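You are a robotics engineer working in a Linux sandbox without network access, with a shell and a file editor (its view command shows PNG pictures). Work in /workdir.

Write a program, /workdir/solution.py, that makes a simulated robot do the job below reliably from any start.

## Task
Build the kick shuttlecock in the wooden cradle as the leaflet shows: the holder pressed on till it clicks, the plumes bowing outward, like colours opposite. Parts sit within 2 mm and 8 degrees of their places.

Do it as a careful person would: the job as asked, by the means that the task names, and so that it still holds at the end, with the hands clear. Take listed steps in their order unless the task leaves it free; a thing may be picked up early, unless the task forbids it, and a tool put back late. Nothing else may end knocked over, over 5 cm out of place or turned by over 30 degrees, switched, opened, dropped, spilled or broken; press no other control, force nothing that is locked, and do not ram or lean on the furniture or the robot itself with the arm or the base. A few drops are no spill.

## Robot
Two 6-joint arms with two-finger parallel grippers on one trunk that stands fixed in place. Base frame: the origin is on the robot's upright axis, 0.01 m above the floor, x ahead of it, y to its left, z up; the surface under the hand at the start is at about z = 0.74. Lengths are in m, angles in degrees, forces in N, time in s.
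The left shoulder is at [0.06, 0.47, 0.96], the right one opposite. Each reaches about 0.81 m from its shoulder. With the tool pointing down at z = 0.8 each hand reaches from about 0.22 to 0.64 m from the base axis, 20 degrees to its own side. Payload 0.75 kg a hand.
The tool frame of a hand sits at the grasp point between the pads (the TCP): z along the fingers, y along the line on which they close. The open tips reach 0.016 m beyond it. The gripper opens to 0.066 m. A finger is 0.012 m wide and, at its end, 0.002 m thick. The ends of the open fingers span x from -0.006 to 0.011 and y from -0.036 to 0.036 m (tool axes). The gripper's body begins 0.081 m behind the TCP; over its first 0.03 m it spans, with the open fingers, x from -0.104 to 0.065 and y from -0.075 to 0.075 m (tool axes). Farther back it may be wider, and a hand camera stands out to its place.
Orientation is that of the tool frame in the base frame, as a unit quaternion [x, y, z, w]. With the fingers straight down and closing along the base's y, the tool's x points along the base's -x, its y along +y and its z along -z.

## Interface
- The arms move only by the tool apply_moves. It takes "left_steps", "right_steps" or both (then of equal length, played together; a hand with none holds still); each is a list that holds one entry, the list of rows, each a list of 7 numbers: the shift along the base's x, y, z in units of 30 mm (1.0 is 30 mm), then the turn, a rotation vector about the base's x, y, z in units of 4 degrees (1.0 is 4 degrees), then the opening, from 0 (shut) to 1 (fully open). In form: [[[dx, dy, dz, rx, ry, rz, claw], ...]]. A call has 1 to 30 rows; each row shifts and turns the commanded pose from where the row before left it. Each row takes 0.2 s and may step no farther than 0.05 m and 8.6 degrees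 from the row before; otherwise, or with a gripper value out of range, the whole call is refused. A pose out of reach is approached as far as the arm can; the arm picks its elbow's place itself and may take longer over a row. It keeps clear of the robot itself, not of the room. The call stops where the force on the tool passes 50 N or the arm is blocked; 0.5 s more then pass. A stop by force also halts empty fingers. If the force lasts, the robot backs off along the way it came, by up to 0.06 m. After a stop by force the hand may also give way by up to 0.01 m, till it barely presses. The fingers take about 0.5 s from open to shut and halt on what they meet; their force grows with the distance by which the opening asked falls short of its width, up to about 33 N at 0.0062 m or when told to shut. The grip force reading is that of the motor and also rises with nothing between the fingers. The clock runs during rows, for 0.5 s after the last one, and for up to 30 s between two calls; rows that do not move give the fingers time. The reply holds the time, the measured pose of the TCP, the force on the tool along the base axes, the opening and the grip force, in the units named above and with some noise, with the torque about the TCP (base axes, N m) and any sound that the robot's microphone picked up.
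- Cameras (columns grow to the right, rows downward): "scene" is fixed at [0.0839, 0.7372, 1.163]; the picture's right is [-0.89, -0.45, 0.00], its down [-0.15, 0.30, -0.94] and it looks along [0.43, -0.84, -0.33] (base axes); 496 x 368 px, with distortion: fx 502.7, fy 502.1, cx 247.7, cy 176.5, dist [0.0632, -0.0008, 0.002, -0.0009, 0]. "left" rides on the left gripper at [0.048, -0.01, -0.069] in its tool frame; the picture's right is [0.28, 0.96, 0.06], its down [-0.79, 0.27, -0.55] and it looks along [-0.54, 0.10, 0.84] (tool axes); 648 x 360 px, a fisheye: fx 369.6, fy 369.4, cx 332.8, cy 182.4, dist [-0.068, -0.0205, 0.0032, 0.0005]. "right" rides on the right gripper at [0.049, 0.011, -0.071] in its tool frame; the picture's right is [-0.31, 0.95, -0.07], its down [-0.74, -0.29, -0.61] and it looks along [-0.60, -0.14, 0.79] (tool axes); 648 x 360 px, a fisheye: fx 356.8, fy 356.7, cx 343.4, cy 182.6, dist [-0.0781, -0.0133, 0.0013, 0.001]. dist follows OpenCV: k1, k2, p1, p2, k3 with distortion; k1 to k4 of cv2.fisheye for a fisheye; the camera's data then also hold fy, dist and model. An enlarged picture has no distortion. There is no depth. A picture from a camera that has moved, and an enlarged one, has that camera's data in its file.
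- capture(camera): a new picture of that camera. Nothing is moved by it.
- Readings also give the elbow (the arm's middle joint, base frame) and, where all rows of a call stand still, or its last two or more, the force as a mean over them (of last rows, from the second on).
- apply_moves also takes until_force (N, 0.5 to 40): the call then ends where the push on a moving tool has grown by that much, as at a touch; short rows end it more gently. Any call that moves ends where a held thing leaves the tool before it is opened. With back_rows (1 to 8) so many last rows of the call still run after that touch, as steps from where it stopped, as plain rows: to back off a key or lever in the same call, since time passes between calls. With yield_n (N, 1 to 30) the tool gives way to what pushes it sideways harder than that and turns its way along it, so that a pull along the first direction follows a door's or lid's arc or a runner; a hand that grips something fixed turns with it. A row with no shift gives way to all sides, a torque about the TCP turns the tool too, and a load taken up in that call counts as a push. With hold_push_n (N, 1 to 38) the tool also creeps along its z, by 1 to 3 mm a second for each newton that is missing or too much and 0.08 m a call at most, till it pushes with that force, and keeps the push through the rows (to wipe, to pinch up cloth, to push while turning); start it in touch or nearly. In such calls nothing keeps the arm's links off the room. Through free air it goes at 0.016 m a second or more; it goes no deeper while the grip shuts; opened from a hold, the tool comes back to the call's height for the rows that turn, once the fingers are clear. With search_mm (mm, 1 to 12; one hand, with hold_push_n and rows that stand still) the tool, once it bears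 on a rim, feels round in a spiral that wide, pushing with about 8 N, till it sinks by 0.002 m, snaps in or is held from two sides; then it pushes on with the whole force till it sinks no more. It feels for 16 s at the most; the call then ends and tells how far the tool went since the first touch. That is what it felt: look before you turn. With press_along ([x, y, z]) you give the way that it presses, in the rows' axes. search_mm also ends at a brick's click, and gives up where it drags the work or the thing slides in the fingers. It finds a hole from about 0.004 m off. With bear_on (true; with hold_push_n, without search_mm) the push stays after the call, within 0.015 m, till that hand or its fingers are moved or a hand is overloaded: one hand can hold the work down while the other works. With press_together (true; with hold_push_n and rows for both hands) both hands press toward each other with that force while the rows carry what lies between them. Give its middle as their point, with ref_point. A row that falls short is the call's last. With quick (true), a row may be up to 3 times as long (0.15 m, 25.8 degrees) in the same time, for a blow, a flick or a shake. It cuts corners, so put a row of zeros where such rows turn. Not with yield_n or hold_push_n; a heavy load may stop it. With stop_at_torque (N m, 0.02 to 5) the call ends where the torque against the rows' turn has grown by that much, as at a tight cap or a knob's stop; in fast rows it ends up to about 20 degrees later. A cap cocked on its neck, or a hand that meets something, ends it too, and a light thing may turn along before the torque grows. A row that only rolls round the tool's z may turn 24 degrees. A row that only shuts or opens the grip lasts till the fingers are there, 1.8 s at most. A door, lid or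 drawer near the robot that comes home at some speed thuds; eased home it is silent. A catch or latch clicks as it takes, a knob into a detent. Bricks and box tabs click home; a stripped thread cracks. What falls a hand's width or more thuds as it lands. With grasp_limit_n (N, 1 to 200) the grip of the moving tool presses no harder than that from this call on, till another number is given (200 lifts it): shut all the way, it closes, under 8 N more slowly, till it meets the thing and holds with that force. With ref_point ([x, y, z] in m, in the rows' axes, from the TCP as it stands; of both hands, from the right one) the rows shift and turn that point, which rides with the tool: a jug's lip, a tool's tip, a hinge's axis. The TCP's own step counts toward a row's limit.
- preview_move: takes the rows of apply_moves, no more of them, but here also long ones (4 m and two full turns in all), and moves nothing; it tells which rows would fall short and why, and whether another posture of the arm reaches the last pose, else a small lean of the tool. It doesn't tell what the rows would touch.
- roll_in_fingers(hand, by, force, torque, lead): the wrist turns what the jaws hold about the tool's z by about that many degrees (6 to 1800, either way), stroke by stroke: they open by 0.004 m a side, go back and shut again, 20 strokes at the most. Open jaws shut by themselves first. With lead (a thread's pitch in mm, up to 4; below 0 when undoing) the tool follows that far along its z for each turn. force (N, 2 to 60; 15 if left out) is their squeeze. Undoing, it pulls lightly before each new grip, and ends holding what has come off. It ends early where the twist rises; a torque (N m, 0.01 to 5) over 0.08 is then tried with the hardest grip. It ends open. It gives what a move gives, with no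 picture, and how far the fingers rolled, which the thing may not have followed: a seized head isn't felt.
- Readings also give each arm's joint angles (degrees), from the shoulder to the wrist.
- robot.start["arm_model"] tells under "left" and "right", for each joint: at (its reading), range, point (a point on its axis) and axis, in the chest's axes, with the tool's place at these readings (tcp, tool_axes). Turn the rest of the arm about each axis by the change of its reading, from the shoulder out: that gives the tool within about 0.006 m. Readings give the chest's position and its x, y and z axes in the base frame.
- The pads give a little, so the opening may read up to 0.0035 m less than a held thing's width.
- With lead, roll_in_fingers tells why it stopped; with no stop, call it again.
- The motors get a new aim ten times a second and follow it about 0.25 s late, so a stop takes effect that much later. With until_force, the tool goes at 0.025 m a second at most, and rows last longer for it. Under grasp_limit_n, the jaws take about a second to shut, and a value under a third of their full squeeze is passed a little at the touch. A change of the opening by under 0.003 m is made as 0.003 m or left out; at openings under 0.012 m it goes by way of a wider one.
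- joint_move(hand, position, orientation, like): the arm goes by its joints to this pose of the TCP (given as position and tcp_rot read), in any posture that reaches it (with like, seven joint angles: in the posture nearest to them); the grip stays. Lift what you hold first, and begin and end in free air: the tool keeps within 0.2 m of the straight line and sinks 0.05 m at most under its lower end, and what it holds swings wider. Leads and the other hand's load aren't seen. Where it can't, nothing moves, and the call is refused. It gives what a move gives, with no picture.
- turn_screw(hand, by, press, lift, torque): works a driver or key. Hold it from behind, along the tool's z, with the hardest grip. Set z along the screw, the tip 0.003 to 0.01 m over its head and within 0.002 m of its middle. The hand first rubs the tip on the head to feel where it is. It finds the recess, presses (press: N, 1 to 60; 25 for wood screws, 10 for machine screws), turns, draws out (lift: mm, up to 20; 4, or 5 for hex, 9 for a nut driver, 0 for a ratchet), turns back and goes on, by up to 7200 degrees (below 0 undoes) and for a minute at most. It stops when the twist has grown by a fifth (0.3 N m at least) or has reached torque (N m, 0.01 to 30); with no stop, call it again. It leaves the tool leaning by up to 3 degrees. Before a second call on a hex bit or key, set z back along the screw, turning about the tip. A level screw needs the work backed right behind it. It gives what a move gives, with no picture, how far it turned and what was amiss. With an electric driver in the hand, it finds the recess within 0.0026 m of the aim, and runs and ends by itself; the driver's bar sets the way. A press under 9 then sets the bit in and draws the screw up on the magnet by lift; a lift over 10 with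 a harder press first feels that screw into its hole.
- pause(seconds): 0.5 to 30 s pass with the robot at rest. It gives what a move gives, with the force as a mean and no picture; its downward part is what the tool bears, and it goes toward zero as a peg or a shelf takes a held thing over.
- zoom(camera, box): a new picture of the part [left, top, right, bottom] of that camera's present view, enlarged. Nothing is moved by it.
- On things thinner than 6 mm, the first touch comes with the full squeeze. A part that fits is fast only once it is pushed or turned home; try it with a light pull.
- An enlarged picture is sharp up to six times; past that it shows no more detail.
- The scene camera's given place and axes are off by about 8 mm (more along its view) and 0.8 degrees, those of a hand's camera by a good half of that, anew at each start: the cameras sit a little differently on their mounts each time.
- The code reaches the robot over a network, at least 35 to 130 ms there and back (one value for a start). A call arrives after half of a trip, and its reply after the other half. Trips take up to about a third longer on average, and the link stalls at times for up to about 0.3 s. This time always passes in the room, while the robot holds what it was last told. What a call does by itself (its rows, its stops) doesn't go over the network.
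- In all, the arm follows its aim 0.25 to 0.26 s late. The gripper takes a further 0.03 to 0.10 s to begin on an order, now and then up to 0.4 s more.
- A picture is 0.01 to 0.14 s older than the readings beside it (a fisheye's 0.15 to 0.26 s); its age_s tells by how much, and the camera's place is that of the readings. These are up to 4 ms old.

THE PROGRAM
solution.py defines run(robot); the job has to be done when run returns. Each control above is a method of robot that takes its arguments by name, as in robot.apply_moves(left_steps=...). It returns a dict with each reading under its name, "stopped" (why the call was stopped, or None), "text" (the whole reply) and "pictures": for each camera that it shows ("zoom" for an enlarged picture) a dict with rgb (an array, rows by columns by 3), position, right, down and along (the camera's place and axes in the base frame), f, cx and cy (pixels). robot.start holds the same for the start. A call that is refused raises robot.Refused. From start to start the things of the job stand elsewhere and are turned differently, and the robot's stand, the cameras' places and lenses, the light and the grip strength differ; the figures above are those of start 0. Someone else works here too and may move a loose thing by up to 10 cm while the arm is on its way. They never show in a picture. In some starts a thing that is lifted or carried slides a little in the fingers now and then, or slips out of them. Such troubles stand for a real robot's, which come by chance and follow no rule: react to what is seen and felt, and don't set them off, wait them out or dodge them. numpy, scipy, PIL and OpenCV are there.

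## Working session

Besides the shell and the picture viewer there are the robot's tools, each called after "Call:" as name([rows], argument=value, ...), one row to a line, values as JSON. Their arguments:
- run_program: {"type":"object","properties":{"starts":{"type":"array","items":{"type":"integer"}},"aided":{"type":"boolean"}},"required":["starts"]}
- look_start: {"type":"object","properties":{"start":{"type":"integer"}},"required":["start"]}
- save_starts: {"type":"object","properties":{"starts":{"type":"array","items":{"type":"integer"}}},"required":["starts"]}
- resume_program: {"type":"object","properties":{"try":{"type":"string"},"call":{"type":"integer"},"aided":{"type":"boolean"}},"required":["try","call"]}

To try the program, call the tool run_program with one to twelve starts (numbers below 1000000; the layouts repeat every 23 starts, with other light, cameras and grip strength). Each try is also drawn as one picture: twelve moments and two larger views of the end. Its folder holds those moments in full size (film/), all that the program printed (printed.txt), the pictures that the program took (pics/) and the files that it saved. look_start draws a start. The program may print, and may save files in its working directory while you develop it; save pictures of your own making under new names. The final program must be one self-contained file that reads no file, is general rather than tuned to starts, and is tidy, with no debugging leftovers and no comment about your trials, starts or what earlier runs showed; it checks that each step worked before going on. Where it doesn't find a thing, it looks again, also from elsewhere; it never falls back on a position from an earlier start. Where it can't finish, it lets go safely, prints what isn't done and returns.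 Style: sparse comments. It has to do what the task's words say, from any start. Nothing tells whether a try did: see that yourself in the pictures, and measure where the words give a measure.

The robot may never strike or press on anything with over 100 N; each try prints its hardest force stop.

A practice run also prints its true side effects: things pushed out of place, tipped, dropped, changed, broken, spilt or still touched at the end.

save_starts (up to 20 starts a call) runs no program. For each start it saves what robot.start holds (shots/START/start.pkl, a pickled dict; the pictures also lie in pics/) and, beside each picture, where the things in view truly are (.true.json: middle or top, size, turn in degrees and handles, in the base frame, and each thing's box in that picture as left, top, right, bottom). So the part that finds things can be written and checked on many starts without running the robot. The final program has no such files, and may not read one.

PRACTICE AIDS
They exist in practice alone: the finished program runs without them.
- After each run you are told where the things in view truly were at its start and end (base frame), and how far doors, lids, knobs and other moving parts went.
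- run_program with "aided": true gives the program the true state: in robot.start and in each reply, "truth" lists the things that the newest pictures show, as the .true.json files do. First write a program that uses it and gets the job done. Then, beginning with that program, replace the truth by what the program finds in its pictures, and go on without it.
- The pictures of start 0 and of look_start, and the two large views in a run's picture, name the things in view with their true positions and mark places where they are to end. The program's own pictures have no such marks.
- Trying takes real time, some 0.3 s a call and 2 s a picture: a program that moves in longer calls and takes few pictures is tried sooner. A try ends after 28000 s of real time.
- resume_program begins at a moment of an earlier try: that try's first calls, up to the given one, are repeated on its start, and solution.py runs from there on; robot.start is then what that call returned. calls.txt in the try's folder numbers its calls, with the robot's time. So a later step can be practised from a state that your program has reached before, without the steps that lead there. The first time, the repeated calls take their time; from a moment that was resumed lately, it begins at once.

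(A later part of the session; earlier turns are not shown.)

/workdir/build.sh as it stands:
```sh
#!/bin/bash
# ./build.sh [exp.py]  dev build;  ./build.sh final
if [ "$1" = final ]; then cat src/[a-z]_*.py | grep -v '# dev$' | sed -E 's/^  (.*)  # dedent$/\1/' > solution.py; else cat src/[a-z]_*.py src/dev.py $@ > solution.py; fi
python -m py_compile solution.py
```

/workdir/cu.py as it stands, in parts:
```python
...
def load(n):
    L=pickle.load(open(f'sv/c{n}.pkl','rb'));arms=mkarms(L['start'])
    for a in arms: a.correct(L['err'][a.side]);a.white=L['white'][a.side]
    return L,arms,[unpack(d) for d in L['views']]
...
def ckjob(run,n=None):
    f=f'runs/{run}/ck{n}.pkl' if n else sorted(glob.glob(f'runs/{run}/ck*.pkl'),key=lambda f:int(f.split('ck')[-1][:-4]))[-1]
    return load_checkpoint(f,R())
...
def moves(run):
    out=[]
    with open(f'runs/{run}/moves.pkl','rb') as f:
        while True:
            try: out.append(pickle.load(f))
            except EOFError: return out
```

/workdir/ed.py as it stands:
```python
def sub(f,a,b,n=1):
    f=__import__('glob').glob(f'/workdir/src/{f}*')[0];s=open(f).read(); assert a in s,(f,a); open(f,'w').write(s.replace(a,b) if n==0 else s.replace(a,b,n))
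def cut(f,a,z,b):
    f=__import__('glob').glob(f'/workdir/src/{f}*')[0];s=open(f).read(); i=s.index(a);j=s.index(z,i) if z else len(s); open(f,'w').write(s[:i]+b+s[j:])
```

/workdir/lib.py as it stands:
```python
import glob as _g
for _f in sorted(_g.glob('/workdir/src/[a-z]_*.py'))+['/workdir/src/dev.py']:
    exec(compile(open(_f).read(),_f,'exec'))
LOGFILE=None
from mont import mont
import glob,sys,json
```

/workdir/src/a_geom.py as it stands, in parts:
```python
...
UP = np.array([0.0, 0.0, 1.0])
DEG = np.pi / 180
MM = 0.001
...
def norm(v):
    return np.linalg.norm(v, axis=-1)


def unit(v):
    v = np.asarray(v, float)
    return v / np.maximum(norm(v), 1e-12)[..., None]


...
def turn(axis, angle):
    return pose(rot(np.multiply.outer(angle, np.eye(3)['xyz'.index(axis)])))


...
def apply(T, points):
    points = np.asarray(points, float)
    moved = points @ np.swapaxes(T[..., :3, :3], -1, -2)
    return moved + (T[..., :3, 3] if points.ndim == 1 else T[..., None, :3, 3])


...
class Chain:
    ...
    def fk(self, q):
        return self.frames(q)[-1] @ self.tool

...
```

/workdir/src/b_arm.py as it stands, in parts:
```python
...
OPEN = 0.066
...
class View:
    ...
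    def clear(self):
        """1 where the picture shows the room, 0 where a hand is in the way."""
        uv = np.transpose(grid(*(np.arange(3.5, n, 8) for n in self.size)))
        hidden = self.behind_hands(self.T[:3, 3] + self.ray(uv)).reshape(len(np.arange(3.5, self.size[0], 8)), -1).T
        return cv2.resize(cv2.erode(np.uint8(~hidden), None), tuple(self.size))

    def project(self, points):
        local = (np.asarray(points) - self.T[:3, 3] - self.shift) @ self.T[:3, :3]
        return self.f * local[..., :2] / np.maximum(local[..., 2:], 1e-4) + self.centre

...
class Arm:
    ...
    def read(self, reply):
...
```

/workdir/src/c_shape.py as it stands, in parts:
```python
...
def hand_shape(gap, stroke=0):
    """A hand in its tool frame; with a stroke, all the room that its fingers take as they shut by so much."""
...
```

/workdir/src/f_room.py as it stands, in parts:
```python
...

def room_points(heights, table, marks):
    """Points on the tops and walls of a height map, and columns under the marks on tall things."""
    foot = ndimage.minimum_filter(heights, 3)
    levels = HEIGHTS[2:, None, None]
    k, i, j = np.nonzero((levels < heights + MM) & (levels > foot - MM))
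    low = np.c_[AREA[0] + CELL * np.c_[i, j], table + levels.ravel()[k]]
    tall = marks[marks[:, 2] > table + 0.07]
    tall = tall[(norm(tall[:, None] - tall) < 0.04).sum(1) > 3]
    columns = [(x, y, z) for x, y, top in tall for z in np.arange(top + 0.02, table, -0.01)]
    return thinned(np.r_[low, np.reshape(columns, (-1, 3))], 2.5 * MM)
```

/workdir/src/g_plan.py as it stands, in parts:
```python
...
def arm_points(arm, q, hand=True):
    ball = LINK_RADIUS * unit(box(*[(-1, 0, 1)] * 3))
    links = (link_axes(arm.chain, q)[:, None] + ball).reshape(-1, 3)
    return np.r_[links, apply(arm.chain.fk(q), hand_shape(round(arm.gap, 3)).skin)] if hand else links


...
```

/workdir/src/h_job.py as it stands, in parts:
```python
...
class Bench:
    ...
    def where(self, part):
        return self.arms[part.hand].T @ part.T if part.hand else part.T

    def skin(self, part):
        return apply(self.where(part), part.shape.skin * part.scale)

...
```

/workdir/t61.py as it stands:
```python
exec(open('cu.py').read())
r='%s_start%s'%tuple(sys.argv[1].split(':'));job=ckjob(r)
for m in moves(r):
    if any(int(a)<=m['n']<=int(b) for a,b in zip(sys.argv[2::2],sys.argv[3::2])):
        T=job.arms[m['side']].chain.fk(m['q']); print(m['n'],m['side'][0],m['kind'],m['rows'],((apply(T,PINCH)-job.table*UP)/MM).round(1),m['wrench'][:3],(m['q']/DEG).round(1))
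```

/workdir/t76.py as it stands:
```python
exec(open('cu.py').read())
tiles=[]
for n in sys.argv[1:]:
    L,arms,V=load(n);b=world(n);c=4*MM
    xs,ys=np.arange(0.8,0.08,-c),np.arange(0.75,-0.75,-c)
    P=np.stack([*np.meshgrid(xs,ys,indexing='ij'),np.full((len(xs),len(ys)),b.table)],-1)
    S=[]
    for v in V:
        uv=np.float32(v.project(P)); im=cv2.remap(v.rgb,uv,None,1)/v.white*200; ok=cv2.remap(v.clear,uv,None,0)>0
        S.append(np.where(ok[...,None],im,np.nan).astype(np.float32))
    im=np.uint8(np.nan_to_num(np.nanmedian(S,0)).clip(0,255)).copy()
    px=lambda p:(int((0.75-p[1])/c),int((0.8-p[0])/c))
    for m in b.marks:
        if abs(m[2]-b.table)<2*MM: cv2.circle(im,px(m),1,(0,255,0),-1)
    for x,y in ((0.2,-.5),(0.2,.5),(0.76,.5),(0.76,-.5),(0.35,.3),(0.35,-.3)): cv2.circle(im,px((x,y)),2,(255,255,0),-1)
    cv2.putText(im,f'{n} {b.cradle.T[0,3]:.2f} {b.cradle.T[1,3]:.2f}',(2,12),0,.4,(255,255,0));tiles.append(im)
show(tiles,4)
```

View /tmp/m.png

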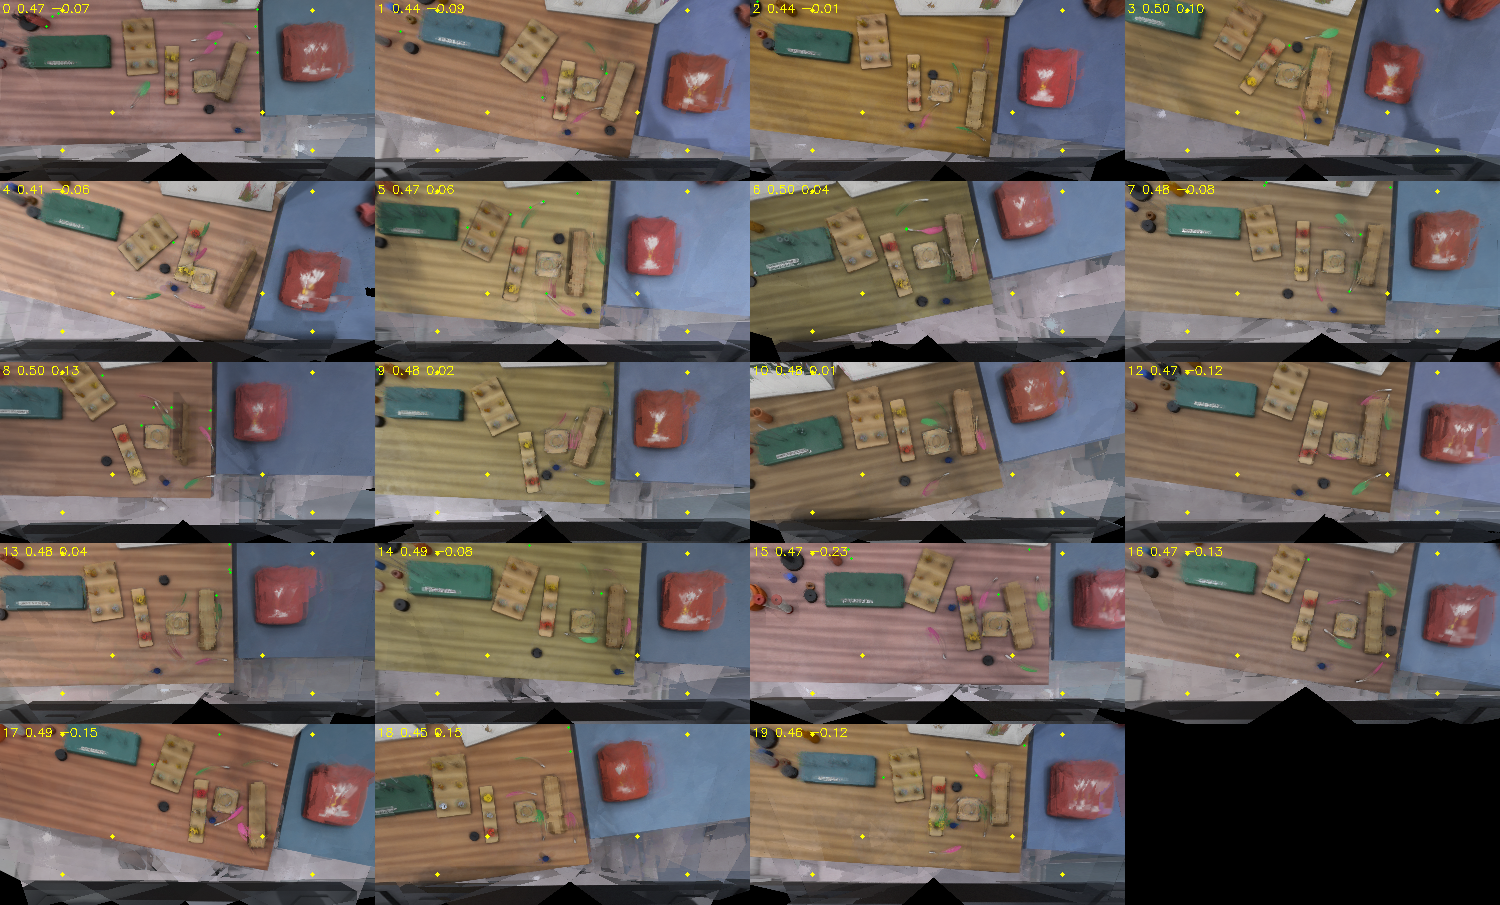

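```bash
cd /workdir && grep -l "held thing left" runs/*/log.txt | tr '\n' ' '; echo; grep -A16 "pick green plume right 3.357" runs/050_start59/log.txt | cut -c1-200; n=$(awk '$2>=1127{print $1; exit}' runs/050_start59/calls.txt); OMP_NUM_THREADS=1 python t61.py 050:59 $((n-8)) $((n+1)); cat > t77.py <<'E'
exec(open('cu.py').read())
r='050_start56';job=ckjob(r,416)
A,B=np.array([0.572,0.275]),turn('z',-81*DEG)[:2,:2]
room=job.room[norm(job.room[:,:2]-A)<0.13];print('room top',(room[:,2].max()-job.table)/MM, ((room[room[:,2]>job.table+0.028][::25]-job.table*UP)/MM).round(0).tolist())
for m in moves(r):
    arm=job.arms[m['side']];q=np.linspace(m['q0'],m['q'],20);P=apply(arm.chain.fk(q),hand_shape(OPEN).skin)
    loc=(P[...,:2]-A)@B;ins=(abs(loc[...,0])<0.07)&(abs(loc[...,1])<0.115)
    if ins.any():
        z=np.where(ins,P[...,2],9);k=np.unravel_index(z.argmin(),z.shape)
        if z.min()-job.table<0.075: print(m['n'],m['side'],m['kind'],k[0],((P[k]-job.table*UP)/MM).round(0),m['wrench'][:3],(m['q']/DEG).round(0))
E
OMP_NUM_THREADS=1 python t77.py | cut -c1-400 | head -40
```

```text
runs/039_start18/log.txt runs/050_start59/log.txt 
[1354] pick green plume right 3.357 0.013 [ 0.22  0.   27.91] [ 0.04  0.67 -0.74] [ 28.76  42.43  96.52  66.88  37.54 -20.71]
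[1361]   close green plume 0.814 130 [ 0.17  0.22  0.49 -0.42  0.48  0.18] #107
[1363]   close green plume 0.798 136 [-0.03  0.1   0.05 -0.58  0.36  0.16] #108
[1365]   close green plume 0.796 126 [-0.07  0.25  0.12 -0.8   0.49  0.07] #109
[1367]   close green plume 0.772 117 [ 0.49  0.62  1.02 -1.23  1.01  0.22] #110
[1371]   refit green plume 0.836 57 0 [] [ 0. -0. -0.] #111
[1371]   hold 2.0 [ 0.87  0.41  0.53  0.12 -0.62 -0.18] pinch [-0.19 -0.52 28.35]
[1373]   path left 14 -0.0 [20.   18.02]
[1378]   refit green plume 0.79 290 0 [] [ 0.   0.   0.  -1.5 -1.  -0.7] #112
[1378]   hold 2.0 [ 0.79  0.37  0.7  -0.14 -0.23 -0.28] pinch [-0.57 -0.47 28.35]
[1378]   direct or taken inf 3.395
[1379] handover 1.24 [  62.61   39.22  104.5  -127.     90.02   82.76] [35.96 32.6  68.04 63.04 62.78 80.85] [ 0.44 -0.09  0.99] [ 35.63   0.   115.5 ]
[1386]   path right 44 -0.0 [13.57 20.  ]
[1392]   NOTE 1127.8 stopped in row 5 (right hand): the held thing left the tool; the commanded pose is now the measured one thud, thud
[1392] TROUBLE the right arm was stopped: stopped in row 5 (right hand): the held thing left the tool; the commanded pose is now the measured one build>mount>regrasp>hand_over>go>swing>play
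[1463]   stack #113
[1463]     green plume 0.748 436.262 [-0.68 -0.24  1.09 -3.08  4.44 -0.77]
574 l swing 14 [531.8 335.6 128.2] [-0.1 -0.7  1.9] [  7.3  20.3 101.   31.6  42.2 -45.5]
575 l swing 14 [420.1  28.   80.8] [1.4 0.  2. ] [  39.9   37.3  109.3  133.9   41.6 -109.3]
577 l swing 8 [415.4 144.1  97.7] [-0.5 -0.2 -3.5] [ 21.9  29.8 108.3  77.8  54.4 -67.2]
578 l swing 20 [396.1 471.4 359.5] [ 1.5  0.1 -2.4] [  0.3 -10.2  90.3  -0.2  89.7   0. ]
579 l grip 3 [395.7 471.5 361.2] [-0.8 -0.7 -2.8] [  0.3 -10.2  90.   -0.2  90.    0. ]
580 r swing 6 [ 476.9 -136.6  121.6] [-1.5 -1.1 -2. ] [ 24.2  31.   92.5  54.4  50.4 -11.7]
581 r swing 22 [ 406.2 -503.1  160.5] [ 6.4  2.  -2.3] [ 11.8  21.4  98.2 -30.2  90.2  34. ]
583 r grip 3 [ 418.4 -449.5  126.7] [-1.   0.3 -0.3] [ 24.8  30.   98.  -39.6  90.2  44.3]
room top 50.00000000000004 [[656.0, 308.0, 30.0], [659.0, 308.0, 35.0], [658.0, 320.0, 37.0], [662.0, 324.0, 37.0], [665.0, 304.0, 32.0], [667.0, 320.0, 37.0], [670.0, 318.0, 32.0], [671.0, 319.0, 32.0], [673.0, 314.0, 32.0], [673.0, 320.0, 37.0], [677.0, 307.0, 42.0], [677.0, 324.0, 42.0], [680.0, 319.0, 40.0], [682.0, 316.0, 42.0], [683.0, 313.0, 40.0], [686.0, 316.0, 32.0], [689.0, 316.0, 30.0]
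181 left glide 19 [494. 192.  61.] [-6.1  5.2  1.8] [ 42.  44.  76. -19.  47.  44.]
183 left glide 19 [495. 193.  53.] [-5.8  5.   1.9] [ 42.  45.  75. -19.  46.  44.]
184 left creep 0 [495. 193.  53.] [-5.6  4.4  0.3] [ 42.  45.  75. -18.  46.  43.]
186 left creep 19 [499. 195.  50.] [ 1.7 -1.   3.4] [ 41.  45.  76. -19.  44.  43.]
187 left creep 19 [497. 195.  48.] [-2.6  4.4  2.5] [ 41.  46.  76. -19.  44.  44.]
188 left creep 0 [497. 195.  48.] [-6.3  6.3  0.9] [ 42.  46.  75. -19.  45.  44.]
189 left creep 0 [496. 193.  50.] [ 1.7 -2.3  0. ] [ 41.  46.  75. -19.  45.  44.]
190 left creep 19 [497. 193.  50.] [-4.1  5.2  1.1] [ 42.  46.  75. -19.  45.  44.]
192 left grip 0 [497. 193.  50.] [-4.4  4.7  1.6] [ 42.  46.  75. -19.  45.  44.]
193 left glide 0 [497. 194.  50.] [-0.6  0.3 -4.6] [ 42.  43.  74. -18.  49.  43.]
258 left glide 19 [566. 203.  57.] [ 1.2 -0.5  2.1] [ 37.  52.  59. -18.  52.  37.]
260 left glide 19 [566. 205.  50.] [-8.4  6.8  1.8] [ 37.  54.  57. -18.  52.  36.]
261 left creep 0 [566. 205.  50.] [-8.6  7.   1.3] [ 37.  54.  57. -18.  53.  36.]
262 left creep 19 [566. 205.  52.] [-2.9  2.2 -0.1] [ 37.  54.  57. -18.  53.  36.]
264 left creep 19 [569. 205.  46.] [-6.9  3.5  1.2] [ 37.  55.  56. -18.  52.  36.]
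265 left creep 0 [569. 205.  46.] [-7.8  5.9 -0.2] [ 37.  55.  56. -18.  53.  36.]
266 left creep 0 [569. 205.  48.] [ 2.9 -2.7 -0.1] [ 37.  55.  56. -18.  53.  36.]
267 left creep 19 [567. 206.  46.] [ 7.5 -5.4 -1.9] [ 37.  55.  56. -18.  53.  36.]
268 left creep 0 [567. 206.  46.] [-6.5  5.1  0.6] [ 37.  55.  56. -18.  53.  36.]
270 left creep 0 [568. 206.  46.] [-7.1  5.4  0.7] [ 37.  55.  56. -18.  53.  36.]
271 left creep 0 [568. 206.  46.] [-3.8  2.3  0.9] [ 37.  55.  56. -18.  53.  36.]
272 left grip 0 [568. 205.  46.] [-3.2  1.3  0.3] [ 37.  55.  56. -18.  52.  36.]
273 left glide 0 [569. 204.  46.] [ 0.   0.3 -3.6] [ 37.  52.  55. -17.  56.  35.]
369 left swing 3 [466. 226.  68.] [-9.4  2.2  1.1] [ 15.  43.  66.  45.  69. -20.]
391 left swing 14 [553. 206.  49.] [ 1.6 -0.9 -2.9] [ 28.  56.  60.  56.  69. 114.]
418 left grip 0 [490. 216.  64.] [-0.3 -0.3 -3.2] [ 28.  56.  60.  56.  69. 115.]
420 left swing 3 [514. 198.  53.] [ 6.2 -5.5 -4.4] [ 46.  47.  76.  45.  62. -32.]
```

```bash
cd /workdir && OMP_NUM_THREADS=1 python t77.py | awk '$1>420' | grep -v room | cut -c1-120 | head -30; python - <<'E'
import json,glob
seen={}
for f in sorted(glob.glob('/workdir/shots/10/pics/*.true.json')+glob.glob('/workdir/shots/10/*.true.json')+glob.glob('/workdir/shots/15/pics/*.true.json')+glob.glob('/workdir/shots/14/pics/*.true.json')):
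    J=json.load(open(f)); J=J if isinstance(J,list) else J.get('things',J)
    for t in J:
        if t['name'] not in seen: seen[t['name']]=1; print(f.split('/')[3],{k:v for k,v in t.items() if k not in('box','handles')})
E
```

```text
10 {'name': 'rubber foot', 'centre': [0.322, 0.13, 0.766], 'size': [0.039, 0.039, 0.027], 'yaw': -163.0, 'tilt': 0, 'foot_top_z': [0.753, 0.779]}
10 {'name': 'steel washer', 'centre': [0.515, 0.136, 0.772], 'size': [0.028, 0.028, 0.002], 'yaw': -93.0, 'tilt': 0, 'foot_top_z': [0.771, 0.773]}
10 {'name': 'red disc', 'centre': [0.443, 0.122, 0.772], 'size': [0.037, 0.037, 0.003], 'yaw': 104.0, 'tilt': 0, 'foot_top_z': [0.771, 0.774]}
10 {'name': 'yellow disc', 'centre': [0.587, 0.149, 0.772], 'size': [0.037, 0.037, 0.003], 'yaw': 108.0, 'tilt': 0, 'foot_top_z': [0.771, 0.774]}
10 {'name': 'pink plume', 'centre': [0.31, 0.006, 0.757], 'size': [0.048, 0.025, 0.129], 'yaw': -163.0, 'tilt': 79, 'foot_top_z': [0.723, 0.792]}
10 {'name': 'green plume', 'centre': [0.576, -0.026, 0.757], 'size': [0.048, 0.025, 0.129], 'yaw': 96.0, 'tilt': 79, 'foot_top_z': [0.723, 0.792]}
10 {'name': 'feather holder', 'centre': [0.404, -0.044, 0.766], 'size': [0.024, 0.024, 0.026], 'yaw': -122.0, 'tilt': 0, 'foot_top_z': [0.753, 0.779]}
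10 {'name': 'feather block', 'centre': [0.546, -0.109, 0.764], 'size': [0.061, 0.244, 0.022], 'yaw': -81.0, 'tilt': 0, 'foot_top_z': [0.753, 0.775]}
10 {'name': 'tension disc', 'centre': [0.501, 0.229, 0.773], 'size': [0.029, 0.029, 0.004], 'yaw': 99.0, 'tilt': 0, 'foot_top_z': [0.771, 0.776]}
10 {'name': 'peg board', 'centre': [0.521, 0.136, 0.765], 'size': [0.055, 0.244, 0.024], 'yaw': -79.0, 'tilt': 0, 'foot_top_z': [0.753, 0.777]}
10 {'name': 'tension buffer', 'centre': [0.573, 0.241, 0.767], 'size': [0.019, 0.019, 0.013], 'yaw': 99.0, 'tilt': 0, 'foot_top_z': [0.761, 0.774]}
10 {'name': 'brass pillar', 'centre': [0.562, 0.307, 0.776], 'size': [0.017, 0.017, 0.03], 'yaw': 99.0, 'tilt': 0, 'foot_top_z': [0.761, 0.791]}
10 {'name': 'parts board', 'centre': [0.572, 0.275, 0.766], 'size': [0.129, 0.228, 0.026], 'yaw': -81.0, 'tilt': 0, 'foot_top_z': [0.753, 0.779]}
14 {'name': 'folded red t-shirt', 'centre': [0.558, -0.485, 0.787], 'size': [0.189, 0.229, 0.021], 'yaw': -93.0, 'tilt': 0, 'foot_top_z': [0.775, 0.799]}
```

```bash
cd /workdir && ls runs/050_start56/film runs/050_start56/pics | head -24 | tr '\n' ' '; ls runs/050_start56/pics | wc -l; python - <<'E'
import cv2,glob,numpy as np
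F=sorted(glob.glob('/workdir/runs/050_start56/film/*'))
I=[cv2.imread(f) for f in F[4:8]];print([i.shape for i in I])
h,w=I[0].shape[:2]
I=[cv2.resize(i[int(h*.35):int(h*.95),:int(w*.6)],(640,475),interpolation=cv2.INTER_CUBIC) for i in I]
cv2.imwrite('/tmp/m.png',np.vstack([np.hstack(I[:2]),np.hstack(I[2:])]))
E
awk '$1==273||$1==337||$1==369||$1==391||$1==420||$1==434||$1==470||$1==531||$1==583||$1==665' runs/050_start56/calls.txt | tr '\n' ';'
```

```text
runs/050_start56/film: 00_0s.png 01_62s.png 02_105s.png 03_250s.png 04_353s.png 05_595s.png 06_818s.png 07_1190s.png 08_1392s.png 09_1722s.png 10_2038s.png 11_2447s.png  runs/050_start56/pics: 000_left.json 000_left.png 000_right.json 000_right.png 000_scene.json 000_scene.png 004_zoom.json 004_zoom.png 006_zoom.json 928
[(400, 640, 3), (400, 640, 3), (400, 640, 3), (400, 640, 3)]
273 583.4 s apply_moves;337 664.4 s zoom;369 724.1 s apply_moves;391 752.9 s apply_moves;420 793.9 s apply_moves;434 808.1 s zoom;470 855.0 s zoom;531 957.1 s zoom;583 1048.4 s zoom;665 1209.6 s zoom;
```

View /tmp/m.png

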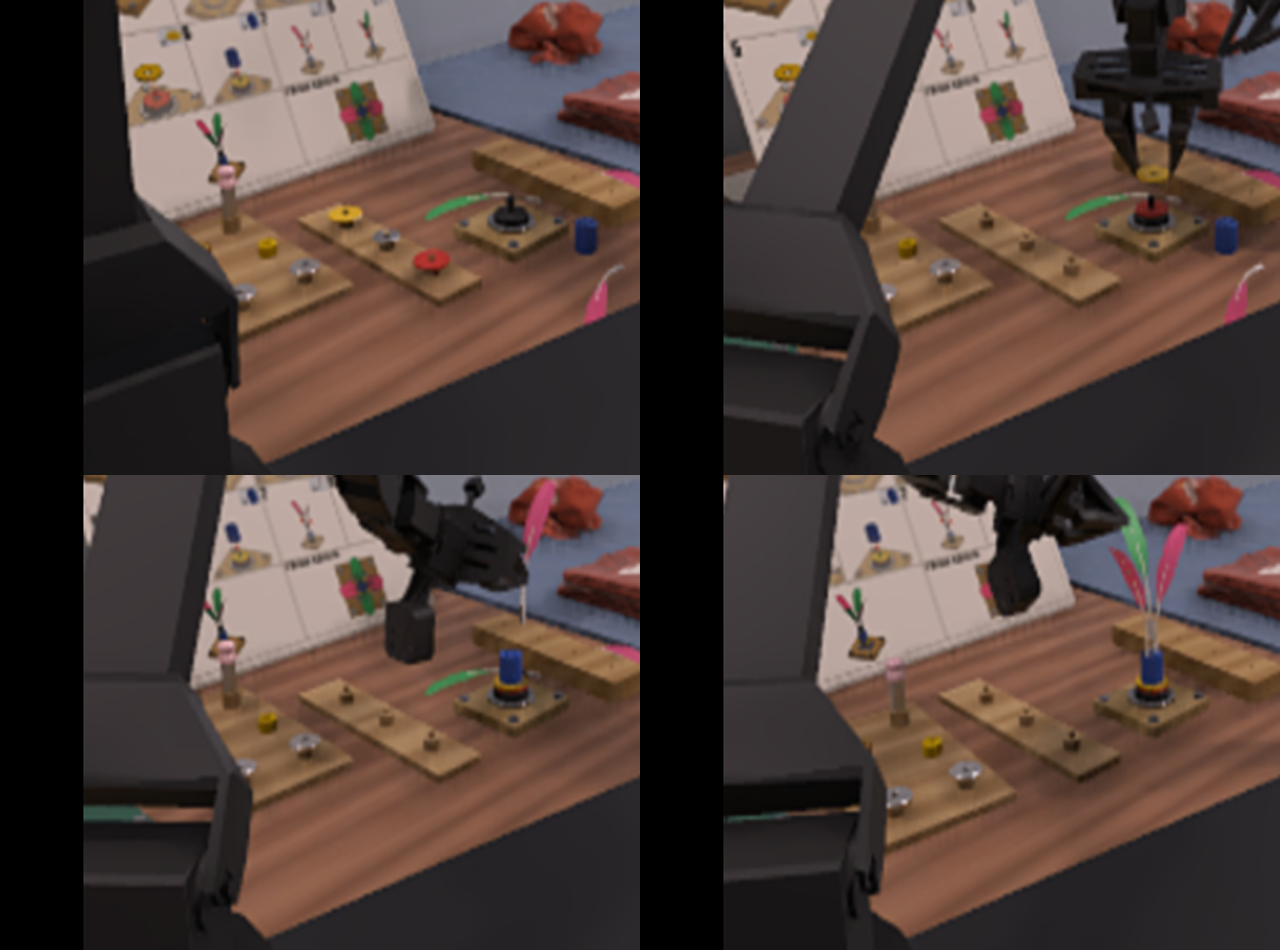

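```bash
cd /workdir && python - <<'E'
import pickle,glob
for f in glob.glob('/workdir/sv/c*.pkl')[:20]:
    S=pickle.load(open(f,'rb'))['start']
    T=[t for t in S.get('truth',[]) if 'guide' in t['name'] or 'thumb' in t['name'] or 'post' in t['name']]
    if T: print(f,[{k:v for k,v in t.items() if k in('name','centre','size','foot_top_z')} for t in T]); break
E
cat > t77.py <<'E'
exec(open('cu.py').read())
r='050_start56';job=ckjob(r,416)
G=np.array([(0.645,0.253,z) for z in np.arange(0.77,0.816,0.004)])
room=job.room[norm(job.room[:,:2]-G[0,:2])<0.02];print('room top',(room[:,2].max()-job.table)/MM,job.table)
for m in moves(r):
    arm=job.arms[m['side']];q=np.linspace(m['q0'],m['q'],20);P=apply(arm.chain.fk(q),hand_shape(OPEN).skin)
    d=cKDTree(G).query(P)[0];k=np.unravel_index(d.argmin(),d.shape)
    if d.min()<0.035 and m['kind']!='creep': print(m['n'],m['side'],m['kind'],k[0],'d %.0f'%(d.min()/MM),((P[k]-job.table*UP)/MM).round(0),(hand_shape(OPEN).skin[k[1]]/MM).round(0),m['wrench'][:3],(m['q']/DEG).round(0))
E
OMP_NUM_THREADS=1 python t77.py | cut -c1-200 | head -30
```

```text
/workdir/sv/c1.pkl [{'name': 'thread guide', 'centre': [0.636, 0.064, 0.789], 'size': [0.018, 0.018, 0.059], 'foot_top_z': [0.759, 0.818]}]
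room top 10.000000000000009 0.7550360833150234
```

```bash
cd /workdir && cat >> t77.py <<'E'
M=moves(r);print(len(M),M[-1]['n'])
for m in M:
    if 434<m['n']<670 and m['side']=='left' and m['kind'] in('swing',):
        arm=job.arms['left'];q=np.linspace(m['q0'],m['q'],20);P=np.concatenate([arm_points(arm,x) for x in q]);d=cKDTree(G).query(P)[0]
        print(m['n'],m['rows'],'d %.0f'%(d.min()/MM),((P[d.argmin()]-job.table*UP)/MM).round(0),'low %.0f'%((P[:,2].min()-job.table)/MM),m['wrench'][:3],(m['q']/DEG).round(0))
E
OMP_NUM_THREADS=1 python t77.py | cut -c1-200 | head -50
```

```text
room top 10.000000000000009 0.7550360833150234
658 1147
436 33 d 174 [513. 145.  94.] low 18 [ 4.7 -5.4 -3.9] [40. 43. 80. 76. 35. 75.]
472 31 d 154 [513. 240. 138.] low 61 [ 0.  -1.  -3.4] [ -0. -10.  90.  -0.  90.   0.]
506 26 d 166 [557. 182. 180.] low 100 [-7.2  4.4  0.6] [ 34.  42.  73.  42.  55. -92.]
512 5 d 152 [556. 201. 170.] low 100 [ 2.  -1.3 -1.9] [ 28.  34.  82.  38.  63. -92.]
513 4 d 152 [556. 201. 170.] low 111 [ 8.  -4.1 -1.9] [ 27.  31.  85.  42.  59. -98.]
514 27 d 138 [536. 238. 143.] low 76 [0.7 0.3 2. ] [ 33.  33. 108. 112.  42. -56.]
515 4 d 130 [529. 236. 115.] low 48 [ 1.3 -0.7  2.6] [ 34.  37. 109. 118.  44. -62.]
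532 10 d 125 [548. 245. 137.] low 48 [-1.3 -0.1 -3.3] [ 15.  23. 102.  83.  52. -32.]
533 19 d 159 [530. 252. 169.] low 160 [-0.6 -0.4 -3.3] [  0. -10.  90.   0.  90.  -0.]
562 17 d 331 [477. 332. 333.] low 160 [0.6 0.5 1.3] [ 31.   9.  89. -65.  90.  47.]
563 28 d 257 [533. 224. 289.] low 141 [1.5 0.1 1.9] [  71.   40.   90. -137.   63.   44.]
564 5 d 361 [369.  38. 146.] low 77 [-2.5  4.7  3.7] [  71.   49.   89. -140.   68.   49.]
585 7 d 349 [409.  13. 150.] low 83 [ 0.9 -0.1 -4.1] [  66.   48.   65. -132.   49.   31.]
588 61 d 73 [629. 203. 109.] low 93 [-11.3   3.2  -0.5] [ 17.  48.  46.  36.  78. 132.]
589 10 d 114 [630. 218. 167.] low 160 [-10.8   5.6   0. ] [ 31.  54.  44.  54.  71. 133.]
669 4 d 136 [570. 184. 149.] low 121 [ 8.5 -3.8 -2.2] [ 26.  40.  73.  69.  64. 112.]
```

```bash
cd /workdir && grep -A12 "CHECKPOINT 583" runs/050_start56/log.txt | cut -c1-200; cat > t77.py <<'E'
exec(open('cu.py').read())
r='050_start56';job=ckjob(r,583);p=[p for p in job.parts if p.hand][0];load=apply(p.T,p.shape.skin*p.scale)
G=np.array([(0.645,0.253,z) for z in np.arange(0.77,0.822,0.004)])
for m in moves(r):
    if 583<m['n']<592 and m['side']=='left':
        arm=job.arms['left'];q=np.linspace(m['q0'],m['q'],40);P=apply(arm.chain.fk(q),load);d=cKDTree(G).query(P)[0];k=np.unravel_index(d.argmin(),d.shape)
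        print(m['n'],k[0],'d %.0f'%(d.min()/MM),((P[k]-job.table*UP)/MM).round(0),'plug at end',((apply(arm.chain.fk(q[-1]),p.T[:3,3])-job.table*UP)/MM).round(0))
        if m['n']==588: print(((apply(arm.chain.fk(q[::4]),p.T[:3,3])-job.table*UP)/MM).round(0).tolist())
for m in moves(r):
    if 434<m['n']<670 and m['side']=='right' and m['kind'] in('swing',):
        arm=job.arms['right'];q=np.linspace(m['q0'],m['q'],20);P=np.concatenate([arm_points(arm,x) for x in q]);d=cKDTree(G).query(P)[0]
        if d.min()<0.2: print(m['n'],m['rows'],'d %.0f'%(d.min()/MM),((P[d.argmin()]-job.table*UP)/MM).round(0))
E
OMP_NUM_THREADS=1 python t77.py | cut -c1-400 | head -50
```

```text
[1314] CHECKPOINT 583 held green plume
[1320]   path left 28 -2.062 [20.   16.52]
[1359]   refit green plume 0.614 181 20 [0.75 0.75 0.7 ] [ 0.3 -0.2 -0.1  0.2 -0.5  0.1] #105
[1359]     off [10.36 16.57 36.57  8.67  0.35 -6.3 ] [-10.8   5.6   0. ] [ 29.58   2.99 110.53]
[1359] insert green plume left 0.42508258141955374 [ 31.32  53.93  43.71  54.15  70.79 133.31] [ 68.04  46.43  75.11 -68.81  58.6   17.95]
[1370]   refit green plume 0.648 235 10 [0.74 0.67 0.69] [-0.1  0.4 -0.7  0.5 -0.5 -0.1] #106
[1370]     off [ 0.34  0.85 19.88  0.11 -0.12 -0.61] [10.1 -4.8 -2.6] [ 29.8    3.13 110.63]
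[1371]   path right 17 -0.0 [20. 20.]
[1386]   refit green plume 0.679 417 1 [0.76 0.66 0.76] [ 0.4 -0.5 -0.1 -0.  -0.3 -0.5 -0.1 -0.3 -0.7] #107
[1386]     off [ 0.81  0.91 20.21  0.27 -0.18 -0.12] [10.1 -4.8 -2.6] [ 29.4    3.08 110.32]
[1398]   refit green plume 0.645 422 11 [0.75 0.66 0.75] [ 0.5 -0.5 -0.2  0.3 -0.  -0.3  0.1 -0.  -0. ] #108
[1398]     off [-0.06 -0.76 17.47 -0.58 -0.89 -0.32] [-2.   1.   1.5] [ 29.43   3.11 110.41]
[1419]   refit green plume 0.632 425 15 [0.75 0.65 0.75] [ 0.8 -0.5 -0.3  0.1 -0.2 -0.8  0.2 -0.2  0.2] #109
585 0 d 380 [456. -54. 182.] plug at end [ 524. -198.  245.]
588 28 d 4 [642. 256.  64.] plug at end [587. 212.  73.]
[[524.0, -198.0, 245.0], [602.0, -126.0, 248.0], [666.0, -41.0, 238.0], [710.0, 50.0, 215.0], [730.0, 136.0, 178.0], [726.0, 208.0, 133.0], [702.0, 255.0, 88.0], [668.0, 273.0, 53.0], [632.0, 264.0, 36.0], [602.0, 237.0, 46.0]]
589 0 d 70 [588. 214.  75.] plug at end [499.   8.  79.]
```

```bash
cd /workdir; cat > t78.py <<'E'
exec(open('cu.py').read())
def guide(n,table):
    for f in glob.glob(f'shots/{n%23}/pics/*.true.json')+glob.glob(f'shots/{n%23}/*.true.json'):
        for t in json.load(open(f)):
            if t['name']=='parts board':
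                g=np.array(t['centre'][:2])+turn('z',t['yaw']*DEG)[:2,:2]@[0.032,0.07]
                return np.array([(*g,table+z) for z in np.arange(0.01,0.062,0.004)])
if __name__=='__main__' and sys.argv[0]=='t78.py':
  for d in sorted(sum((glob.glob(f'runs/{a}_start*') for a in sys.argv[1:]),[])):
    r=d[5:];job=ckjob(r);G=guide(int(r.split('start')[1]),job.table)
    if G is None: continue
    tree=cKDTree(G);a=b=9
    for m in moves(r):
        if m['kind'] not in('swing','glide'): continue
        arm=job.arms[m['side']];P=apply(arm.chain.fk(np.linspace(m['q0'],m['q'],12)),hand_shape(0.04).skin[::3])
        dd=tree.query(P,distance_upper_bound=0.1)[0]-0.009;a=min(a,dd[-1].min());b=min(b,dd.min())
    print(r,G[0,:2],'ends %.0f transit %.0f'%(min(a/MM,99),min(b/MM,99)),end=' | ')
E
OMP_NUM_THREADS=1 timeout 550 python t78.py 039 041 045 050
```

```text
Traceback (most recent call last):
  File "/workdir/t78.py", line 10, in <module>
    r=d[5:];job=ckjob(r);G=guide(int(r.split('start')[1]),job.table)
                           ~~~~~^^^^^^^^^^^^^^^^^^^^^^^^^^^^^^^^^^^^
  File "/workdir/t78.py", line 5, in guide
    if t['name']=='parts board':
       ~^^^^^^^^
TypeError: string indices must be integers, not 'str'
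```

```bash
cd /workdir && sed -i "s/for t in json.load(open(f)):/for t in json.load(open(f))['things']:/" t78.py && OMP_NUM_THREADS=1 timeout 550 python t78.py 039 041 045 050
```

```text
039_start10 [0.65 0.25] ends 62 transit 56 | 039_start12 [0.74 0.05] ends 99 transit 99 | 039_start13 [0.68 0.31] ends 86 transit 82 | 039_start17 [0.69 0.01] ends 99 transit 99 | 039_start18 [0.62 0.42] ends 70 transit 70 | 039_start19 [0.67 0.1 ] ends 99 transit 99 | 039_start4 [0.58 0.09] ends 55 transit 53 | 041_start27 [0.58 0.09] ends 1 transit 1 | 041_start33 [0.65 0.25] ends 60 transit 42 | 041_start36 [0.68 0.31] ends 74 transit 73 | 041_start40 [0.69 0.01] ends 99 transit 99 | 041_start41 [0.62 0.42] ends 49 transit 48 | 045_start23 [0.68 0.17] ends 84 transit 84 | 045_start24 [0.64 0.07] ends 75 transit 75 | 045_start25 [0.71 0.23] ends 99 transit 99 | 045_start29 [0.64 0.33] ends 66 transit 43 | 045_start30 [0.66 0.18] ends 68 transit 68 | 045_start35 [0.74 0.05] ends 99 transit 99 | 050_start50 [0.58 0.09] ends 10 transit 7 | 050_start56 [0.65 0.25] ends 73 transit 51 | 050_start59 [0.68 0.31] ends 73 transit 68 | 050_start61 [ 0.69 -0.02] ends 99 transit 99 | 050_start63 [0.69 0.01] ends 99 transit 99 | 050_start64 [0.62 0.42] ends 46 transit 46 | 050_start65 [0.67 0.1 ] ends 79 transit 79 | 
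```

```bash
cd /workdir && sed -n 1,60p src/d_fit.py; sed -n 1,30p src/a_geom.py; grep "pick\|TROUBLE\|NOTE\|  hold\|handover" runs/050_start63/log.txt | cut -c1-190 | sed -n 8,50p
```

```text
# ---------------------------------------------------------------- fitting shapes to pictures

# So many neighbouring points of an outline share their error.
ALIKE = 8
# Ranges of hue, saturation and value, with the leaflet's paper as white.
COLOURS = {
    'pink': ((320, 352), (0.38, 2), (0.3, 9)),
    'green': ((92, 146), (0.3, 2), (0.2, 9)),
    'red': ((351, 369), (0.55, 2), (0.3, 9)),
    'yellow': ((44, 58), (0.57, 2), (0.45, 9)),
    'blue': ((214, 246), (0.42, 2), (0.12, 9)),
    'black': (None, (-1, 0.3), (-1, 0.36)),
    'white': (None, (-1, 0.17), (0.5, 9)),
    'steel': (None, (-1, 0.19), (0.45, 9)),
    'wood': ((28, 46), (0.28, 0.7), (0.2, 9)),
}


def likeness(colour, rgb, shade=0.0):
    """How well pixels go with a colour; shade is what they count if only shadow or glare explains them."""
    h, s, v = np.moveaxis(cv2.cvtColor(np.float32(rgb), cv2.COLOR_RGB2HSV), -1, 0)
    hue, saturation, value = COLOURS[colour]

    def within(x, limits, soft):
        return np.clip(1 + np.minimum(x - limits[0], limits[1] - x) / soft, 0, 1)

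    lit, shaded = within(v, value, 0.1), within(2.5 * v, value, 0.15)
    like = np.maximum(within(s, saturation, 0.13) * lit, shade * within(s, saturation, 0.28) * np.maximum(lit, shaded))
    if hue:
        middle = (hue[0] + hue[1]) / 2
        like *= within(middle + wrap(h - middle, 360), hue, 4 + (hue[1] - hue[0]) / 5)
    return like


class Body:
    """A shape at a pose T, given in the base frame or, while it is held, in that hand's tool frame."""
    squash = match = seen = 0.0

    def __init__(self, shape, T=None, scale=1.0, hand=None):
        self.shape, self.T, self.scale, self.hand = shape, T, scale, hand

    @property
    def pivot(self):
        """The point at which the body is pinched or stands, else its middle."""
        return apply(inv(self.T), PINCH) if self.hand else self.shape.middle * self.scale * (self.T[2, 2] < 0.9)

    @property
    def merit(self):
        return self.match * self.seen / (self.seen + 30)

    def belied(self, least):
        """Whether the last fit speaks against this pose, which it cannot if it saw little of the body."""
        return self.match < least * self.seen / (self.seen + 30)

    def pose_in(self, view):
        return view.tools[self.hand] @ self.T if self.hand else self.T

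    def local(self, view, points):
from collections import Counter
from functools import cached_property, lru_cache, reduce

import cv2
import numpy as np
from scipy import ndimage, sparse
from scipy.sparse.csgraph import dijkstra
from scipy.sparse.linalg import spsolve
from scipy.spatial import ConvexHull, cKDTree
from scipy.spatial.distance import cdist
from scipy.spatial.transform import Rotation

SIDES = ('left', 'right')
UP = np.array([0.0, 0.0, 1.0])
DEG = np.pi / 180
MM = 0.001


class Trouble(Exception):
    """A step that did not work."""


# ---------------------------------------------------------------- geometry

def norm(v):
    return np.linalg.norm(v, axis=-1)


def unit(v):
    v = np.asarray(v, float)
[623]   hold 36.1 [ 0.01  0.42 -0.11  0.39 -0.44  0.  ] pinch [0.59 0.17 1.42]
[658] TROUBLE the yellow disc is not in its place build>mount>release
[760] pick yellow disc right 0.797 0.047 [0.   0.   1.56] [ 0.06 -0.06 -1.  ] [  39.01   45.41   68.21   -5.39   65.13 -117.83]
[795]   hold 35.7 [ -0.44   0.47   0.69  -0.02 -12.08   0.01] pinch [-0.29  0.57 -0.21]
[850] pick feather holder right 0.255 0.035 [ 0.    0.   17.63] [ 0.08  0.16 -0.98] [ 45.37  38.85  85.66   4.3   45.14 -26.52]
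[864]   hold 23.6 [-1.53  0.19 -0.09  0.32 -0.19 -0.03] pinch [ 0.24  0.16 17.14]
[963]   NOTE 758.6 None snap
[986] pick pink plume right 0.904 0.013 [ 1.87  0.   45.62] [-0.32 -0.07 -0.95] [ 38.61  49.6   68.31   8.15  78.33 101.18]
[1003]   hold 1.9 [-0.32  0.68  0.35  4.64 -0.07  1.42] pinch [ 1.69 -0.11 45.71]
[1069] pick pink plume right 5.245 0.013 [ 0.23  0.   30.07] [ 0.41 -0.38 -0.83] [ 60.94  23.34 123.24 -44.04  50.53  58.53]
[1090] TROUBLE the pink plume is not where it was expected build>mount>lift>check_hold
[1202] pick pink plume right 3.773 0.013 [ 1.87  0.   45.62] [-0.56 -0.27 -0.78] [ 37.26  45.34  83.14   6.62  88.91 -30.8 ]
[1219] TROUBLE the pink plume is not where it was expected build>mount>take>close_on
[1331] pick pink plume right 2.85 0.018 [ 1.87  0.   45.62] [-0.18 -0.65 -0.73] [ 50.7   46.    84.59 -16.3   88.59 -32.67]
[1361]   hold 2.3 [-1.72  0.51 -2.58  1.52  2.13  0.73] pinch [ 1.29  0.1  43.18]
[1469] pick green plume right 6.121 0.013 [ 1.87 -0.   45.62] [ 0.42 -0.32 -0.85] [ 24.88  53.33  64.46 -35.87  50.84 -33.43]
[1493]   hold 1.9 [0.32 0.74 0.81 4.7  0.07 2.43] pinch [ 1.74 -0.06 46.2 ]
[1494] handover 1.065 [ 52.67  50.4   71.35 118.37  39.5   75.41] [  33.95    8.46  101.47   18.17   50.74 -133.91] [0.39 0.14 0.93] [ 0.    0.   11.41]
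[1519]   hold 1.9 [ 1.73  0.15 -4.99 -3.7   8.53 -0.6 ] pinch [ 1.92  1.89 46.36]
[1539]   hold 3.2 [-0.09  0.37  0.54  0.52  0.16 -0.19] pinch [-0.68 -0.34 10.87]
[1540] handover 1.042 [  12.46   51.17   88.48  110.69   95.96 -107.05] [ 53.28  41.62  50.93  -9.59  39.62 -75.96] [0.49 0.16 0.92] [ 27.9    0.   110.95]
[1560]   hold 3.2 [ 0.23 -0.1  -0.55 -1.41  0.13  1.64] pinch [-0.46 -0.16 11.4 ]
[1576]   hold 0.6 [-0.14  5.02 -1.27 -2.44 -0.59 -1.99] pinch [ 29.25  -0.89 111.3 ]
[1689] pick green plume right 4.385 0.013 [ 0.23  0.   30.07] [ 0.23  0.62 -0.75] [21.21 59.04 58.44 46.75 42.14 76.05]
[1707]   hold 2.2 [ 1.01  0.73  0.33 -3.78  1.19 -2.47] pinch [ 0.82 -0.98 28.5 ]
[1708] handover 1.25 [ 50.74  46.35  70.92 130.73  46.67 -51.33] [  8.37  20.43 120.89  90.53  96.41 -88.44] [0.41 0.13 1.02] [ 38.38   0.   124.43]
[1728]   hold 1.9 [-2.53  0.65 -0.43  9.59  1.37  5.2 ] pinch [ 1.45 -0.87 30.89]
[1728] handover 1.162 [ 46.66  42.32  94.43 144.53  58.85  87.35] [ 22.56  25.71  86.4   85.61  55.76 106.08] [0.42 0.05 0.95] [ 38.38   0.   124.43]
[1748]   hold 1.9 [ 1.53 -0.93  2.61 -2.91  0.79 -1.03] pinch [ 0.73  0.39 28.38]
[1766]   hold 0.6 [-0.14 -5.14  8.82  1.59  2.75  1.86] pinch [ 39.32  -1.46 124.89]
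[1895] TROUBLE the green plume is not where it was expected build>mount>insert>enters>step>measure
[1903]   hold 0.4 [-0.34  0.28 -1.44  0.72 -1.13 -0.1 ] pinch [ 39.16  -0.23 124.45]
[1910]   hold 0.4 [-0.64  0.59 -4.64 -3.14 -0.68  1.09] pinch [ 38.97   0.01 123.83]
```

```bash
cd /workdir && cat > /tmp/e.py <<'E'
from ed import *
sub('f_', '''def room_points(heights''', '''def table_edges(views, middle):
    """Lines (outward normal and offset) round the stretch that has the colour of the table near this point of it."""
    points = middle + np.stack(np.mgrid[-40:41, -70:71, :1], axis=-1)[:, :, 0] * 0.01
    tint = unit(sum(cv2.remap(v.image * v.clear[..., None], np.float32(v.project(points)), None, cv2.INTER_LINEAR) for v in views))
    usual = np.median(tint[norm(points - middle) < 0.2], axis=0)
    patches = ndimage.label(ndimage.binary_opening(norm(tint - usual) < norm(unit((1, 1, 1)) - usual) / 2))[0]
    return ConvexHull(points[patches == np.bincount(patches[patches > 0]).argmax(), :2]).equations


def overhang(edges, points):
    """How far points are beyond the table's edges; less than 0 over the table."""
    return np.max(points[..., :2] @ edges[:, :2].T + edges[:, 2], axis=-1)


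def room_points(heights''')
E
PYTHONPATH=. python /tmp/e.py; ./build.sh; sed -n 28,50p src/a_geom.py
sed -i "s|^    for m in b.marks:|    E=table_edges(V,b.cradle.T[:3,3]);im[abs(overhang(E,P))<c/2]=(0,255,255);W=pickle.load(open(f'sv/w{n}.pkl','rb'));W['edges']=E;pickle.dump(W,open(f'sv/w{n}.pkl','wb'));print(len(E),end=' ')\n    for m in b.marks[:0]:|" t76.py; OMP_NUM_THREADS=1 python -W ignore t76.py 0 1 2 3 4 5 6 7 8 9 10 12 13 14 15 16 17 18 19
```

```text
def unit(v):
    v = np.asarray(v, float)
    return v / np.maximum(norm(v), 1e-12)[..., None]


def dot(a, b):
    return np.sum(a * b, axis=-1)


def rot(v):
    v = np.array(v, float)
    return Rotation.from_rotvec(v.reshape(-1, 3)).as_matrix().reshape(v.shape + (3,))


def rotvec(R):
    return Rotation.from_matrix(np.array(R).reshape(-1, 3, 3)).as_rotvec().reshape(R.shape[:-1])


def pose(R=np.eye(3), p=(0, 0, 0)):
    R, p = np.asarray(R, float), np.asarray(p, float)
    T = np.zeros(np.broadcast_shapes(R.shape[:-2], p.shape[:-1]) + (4, 4))
    T[..., :3, :3], T[..., :3, 3], T[..., 3, 3] = R, p, 1
12 17 15 17 13 15 18 12 14 13 17 14 12 14 12 18 17 15 16 
```

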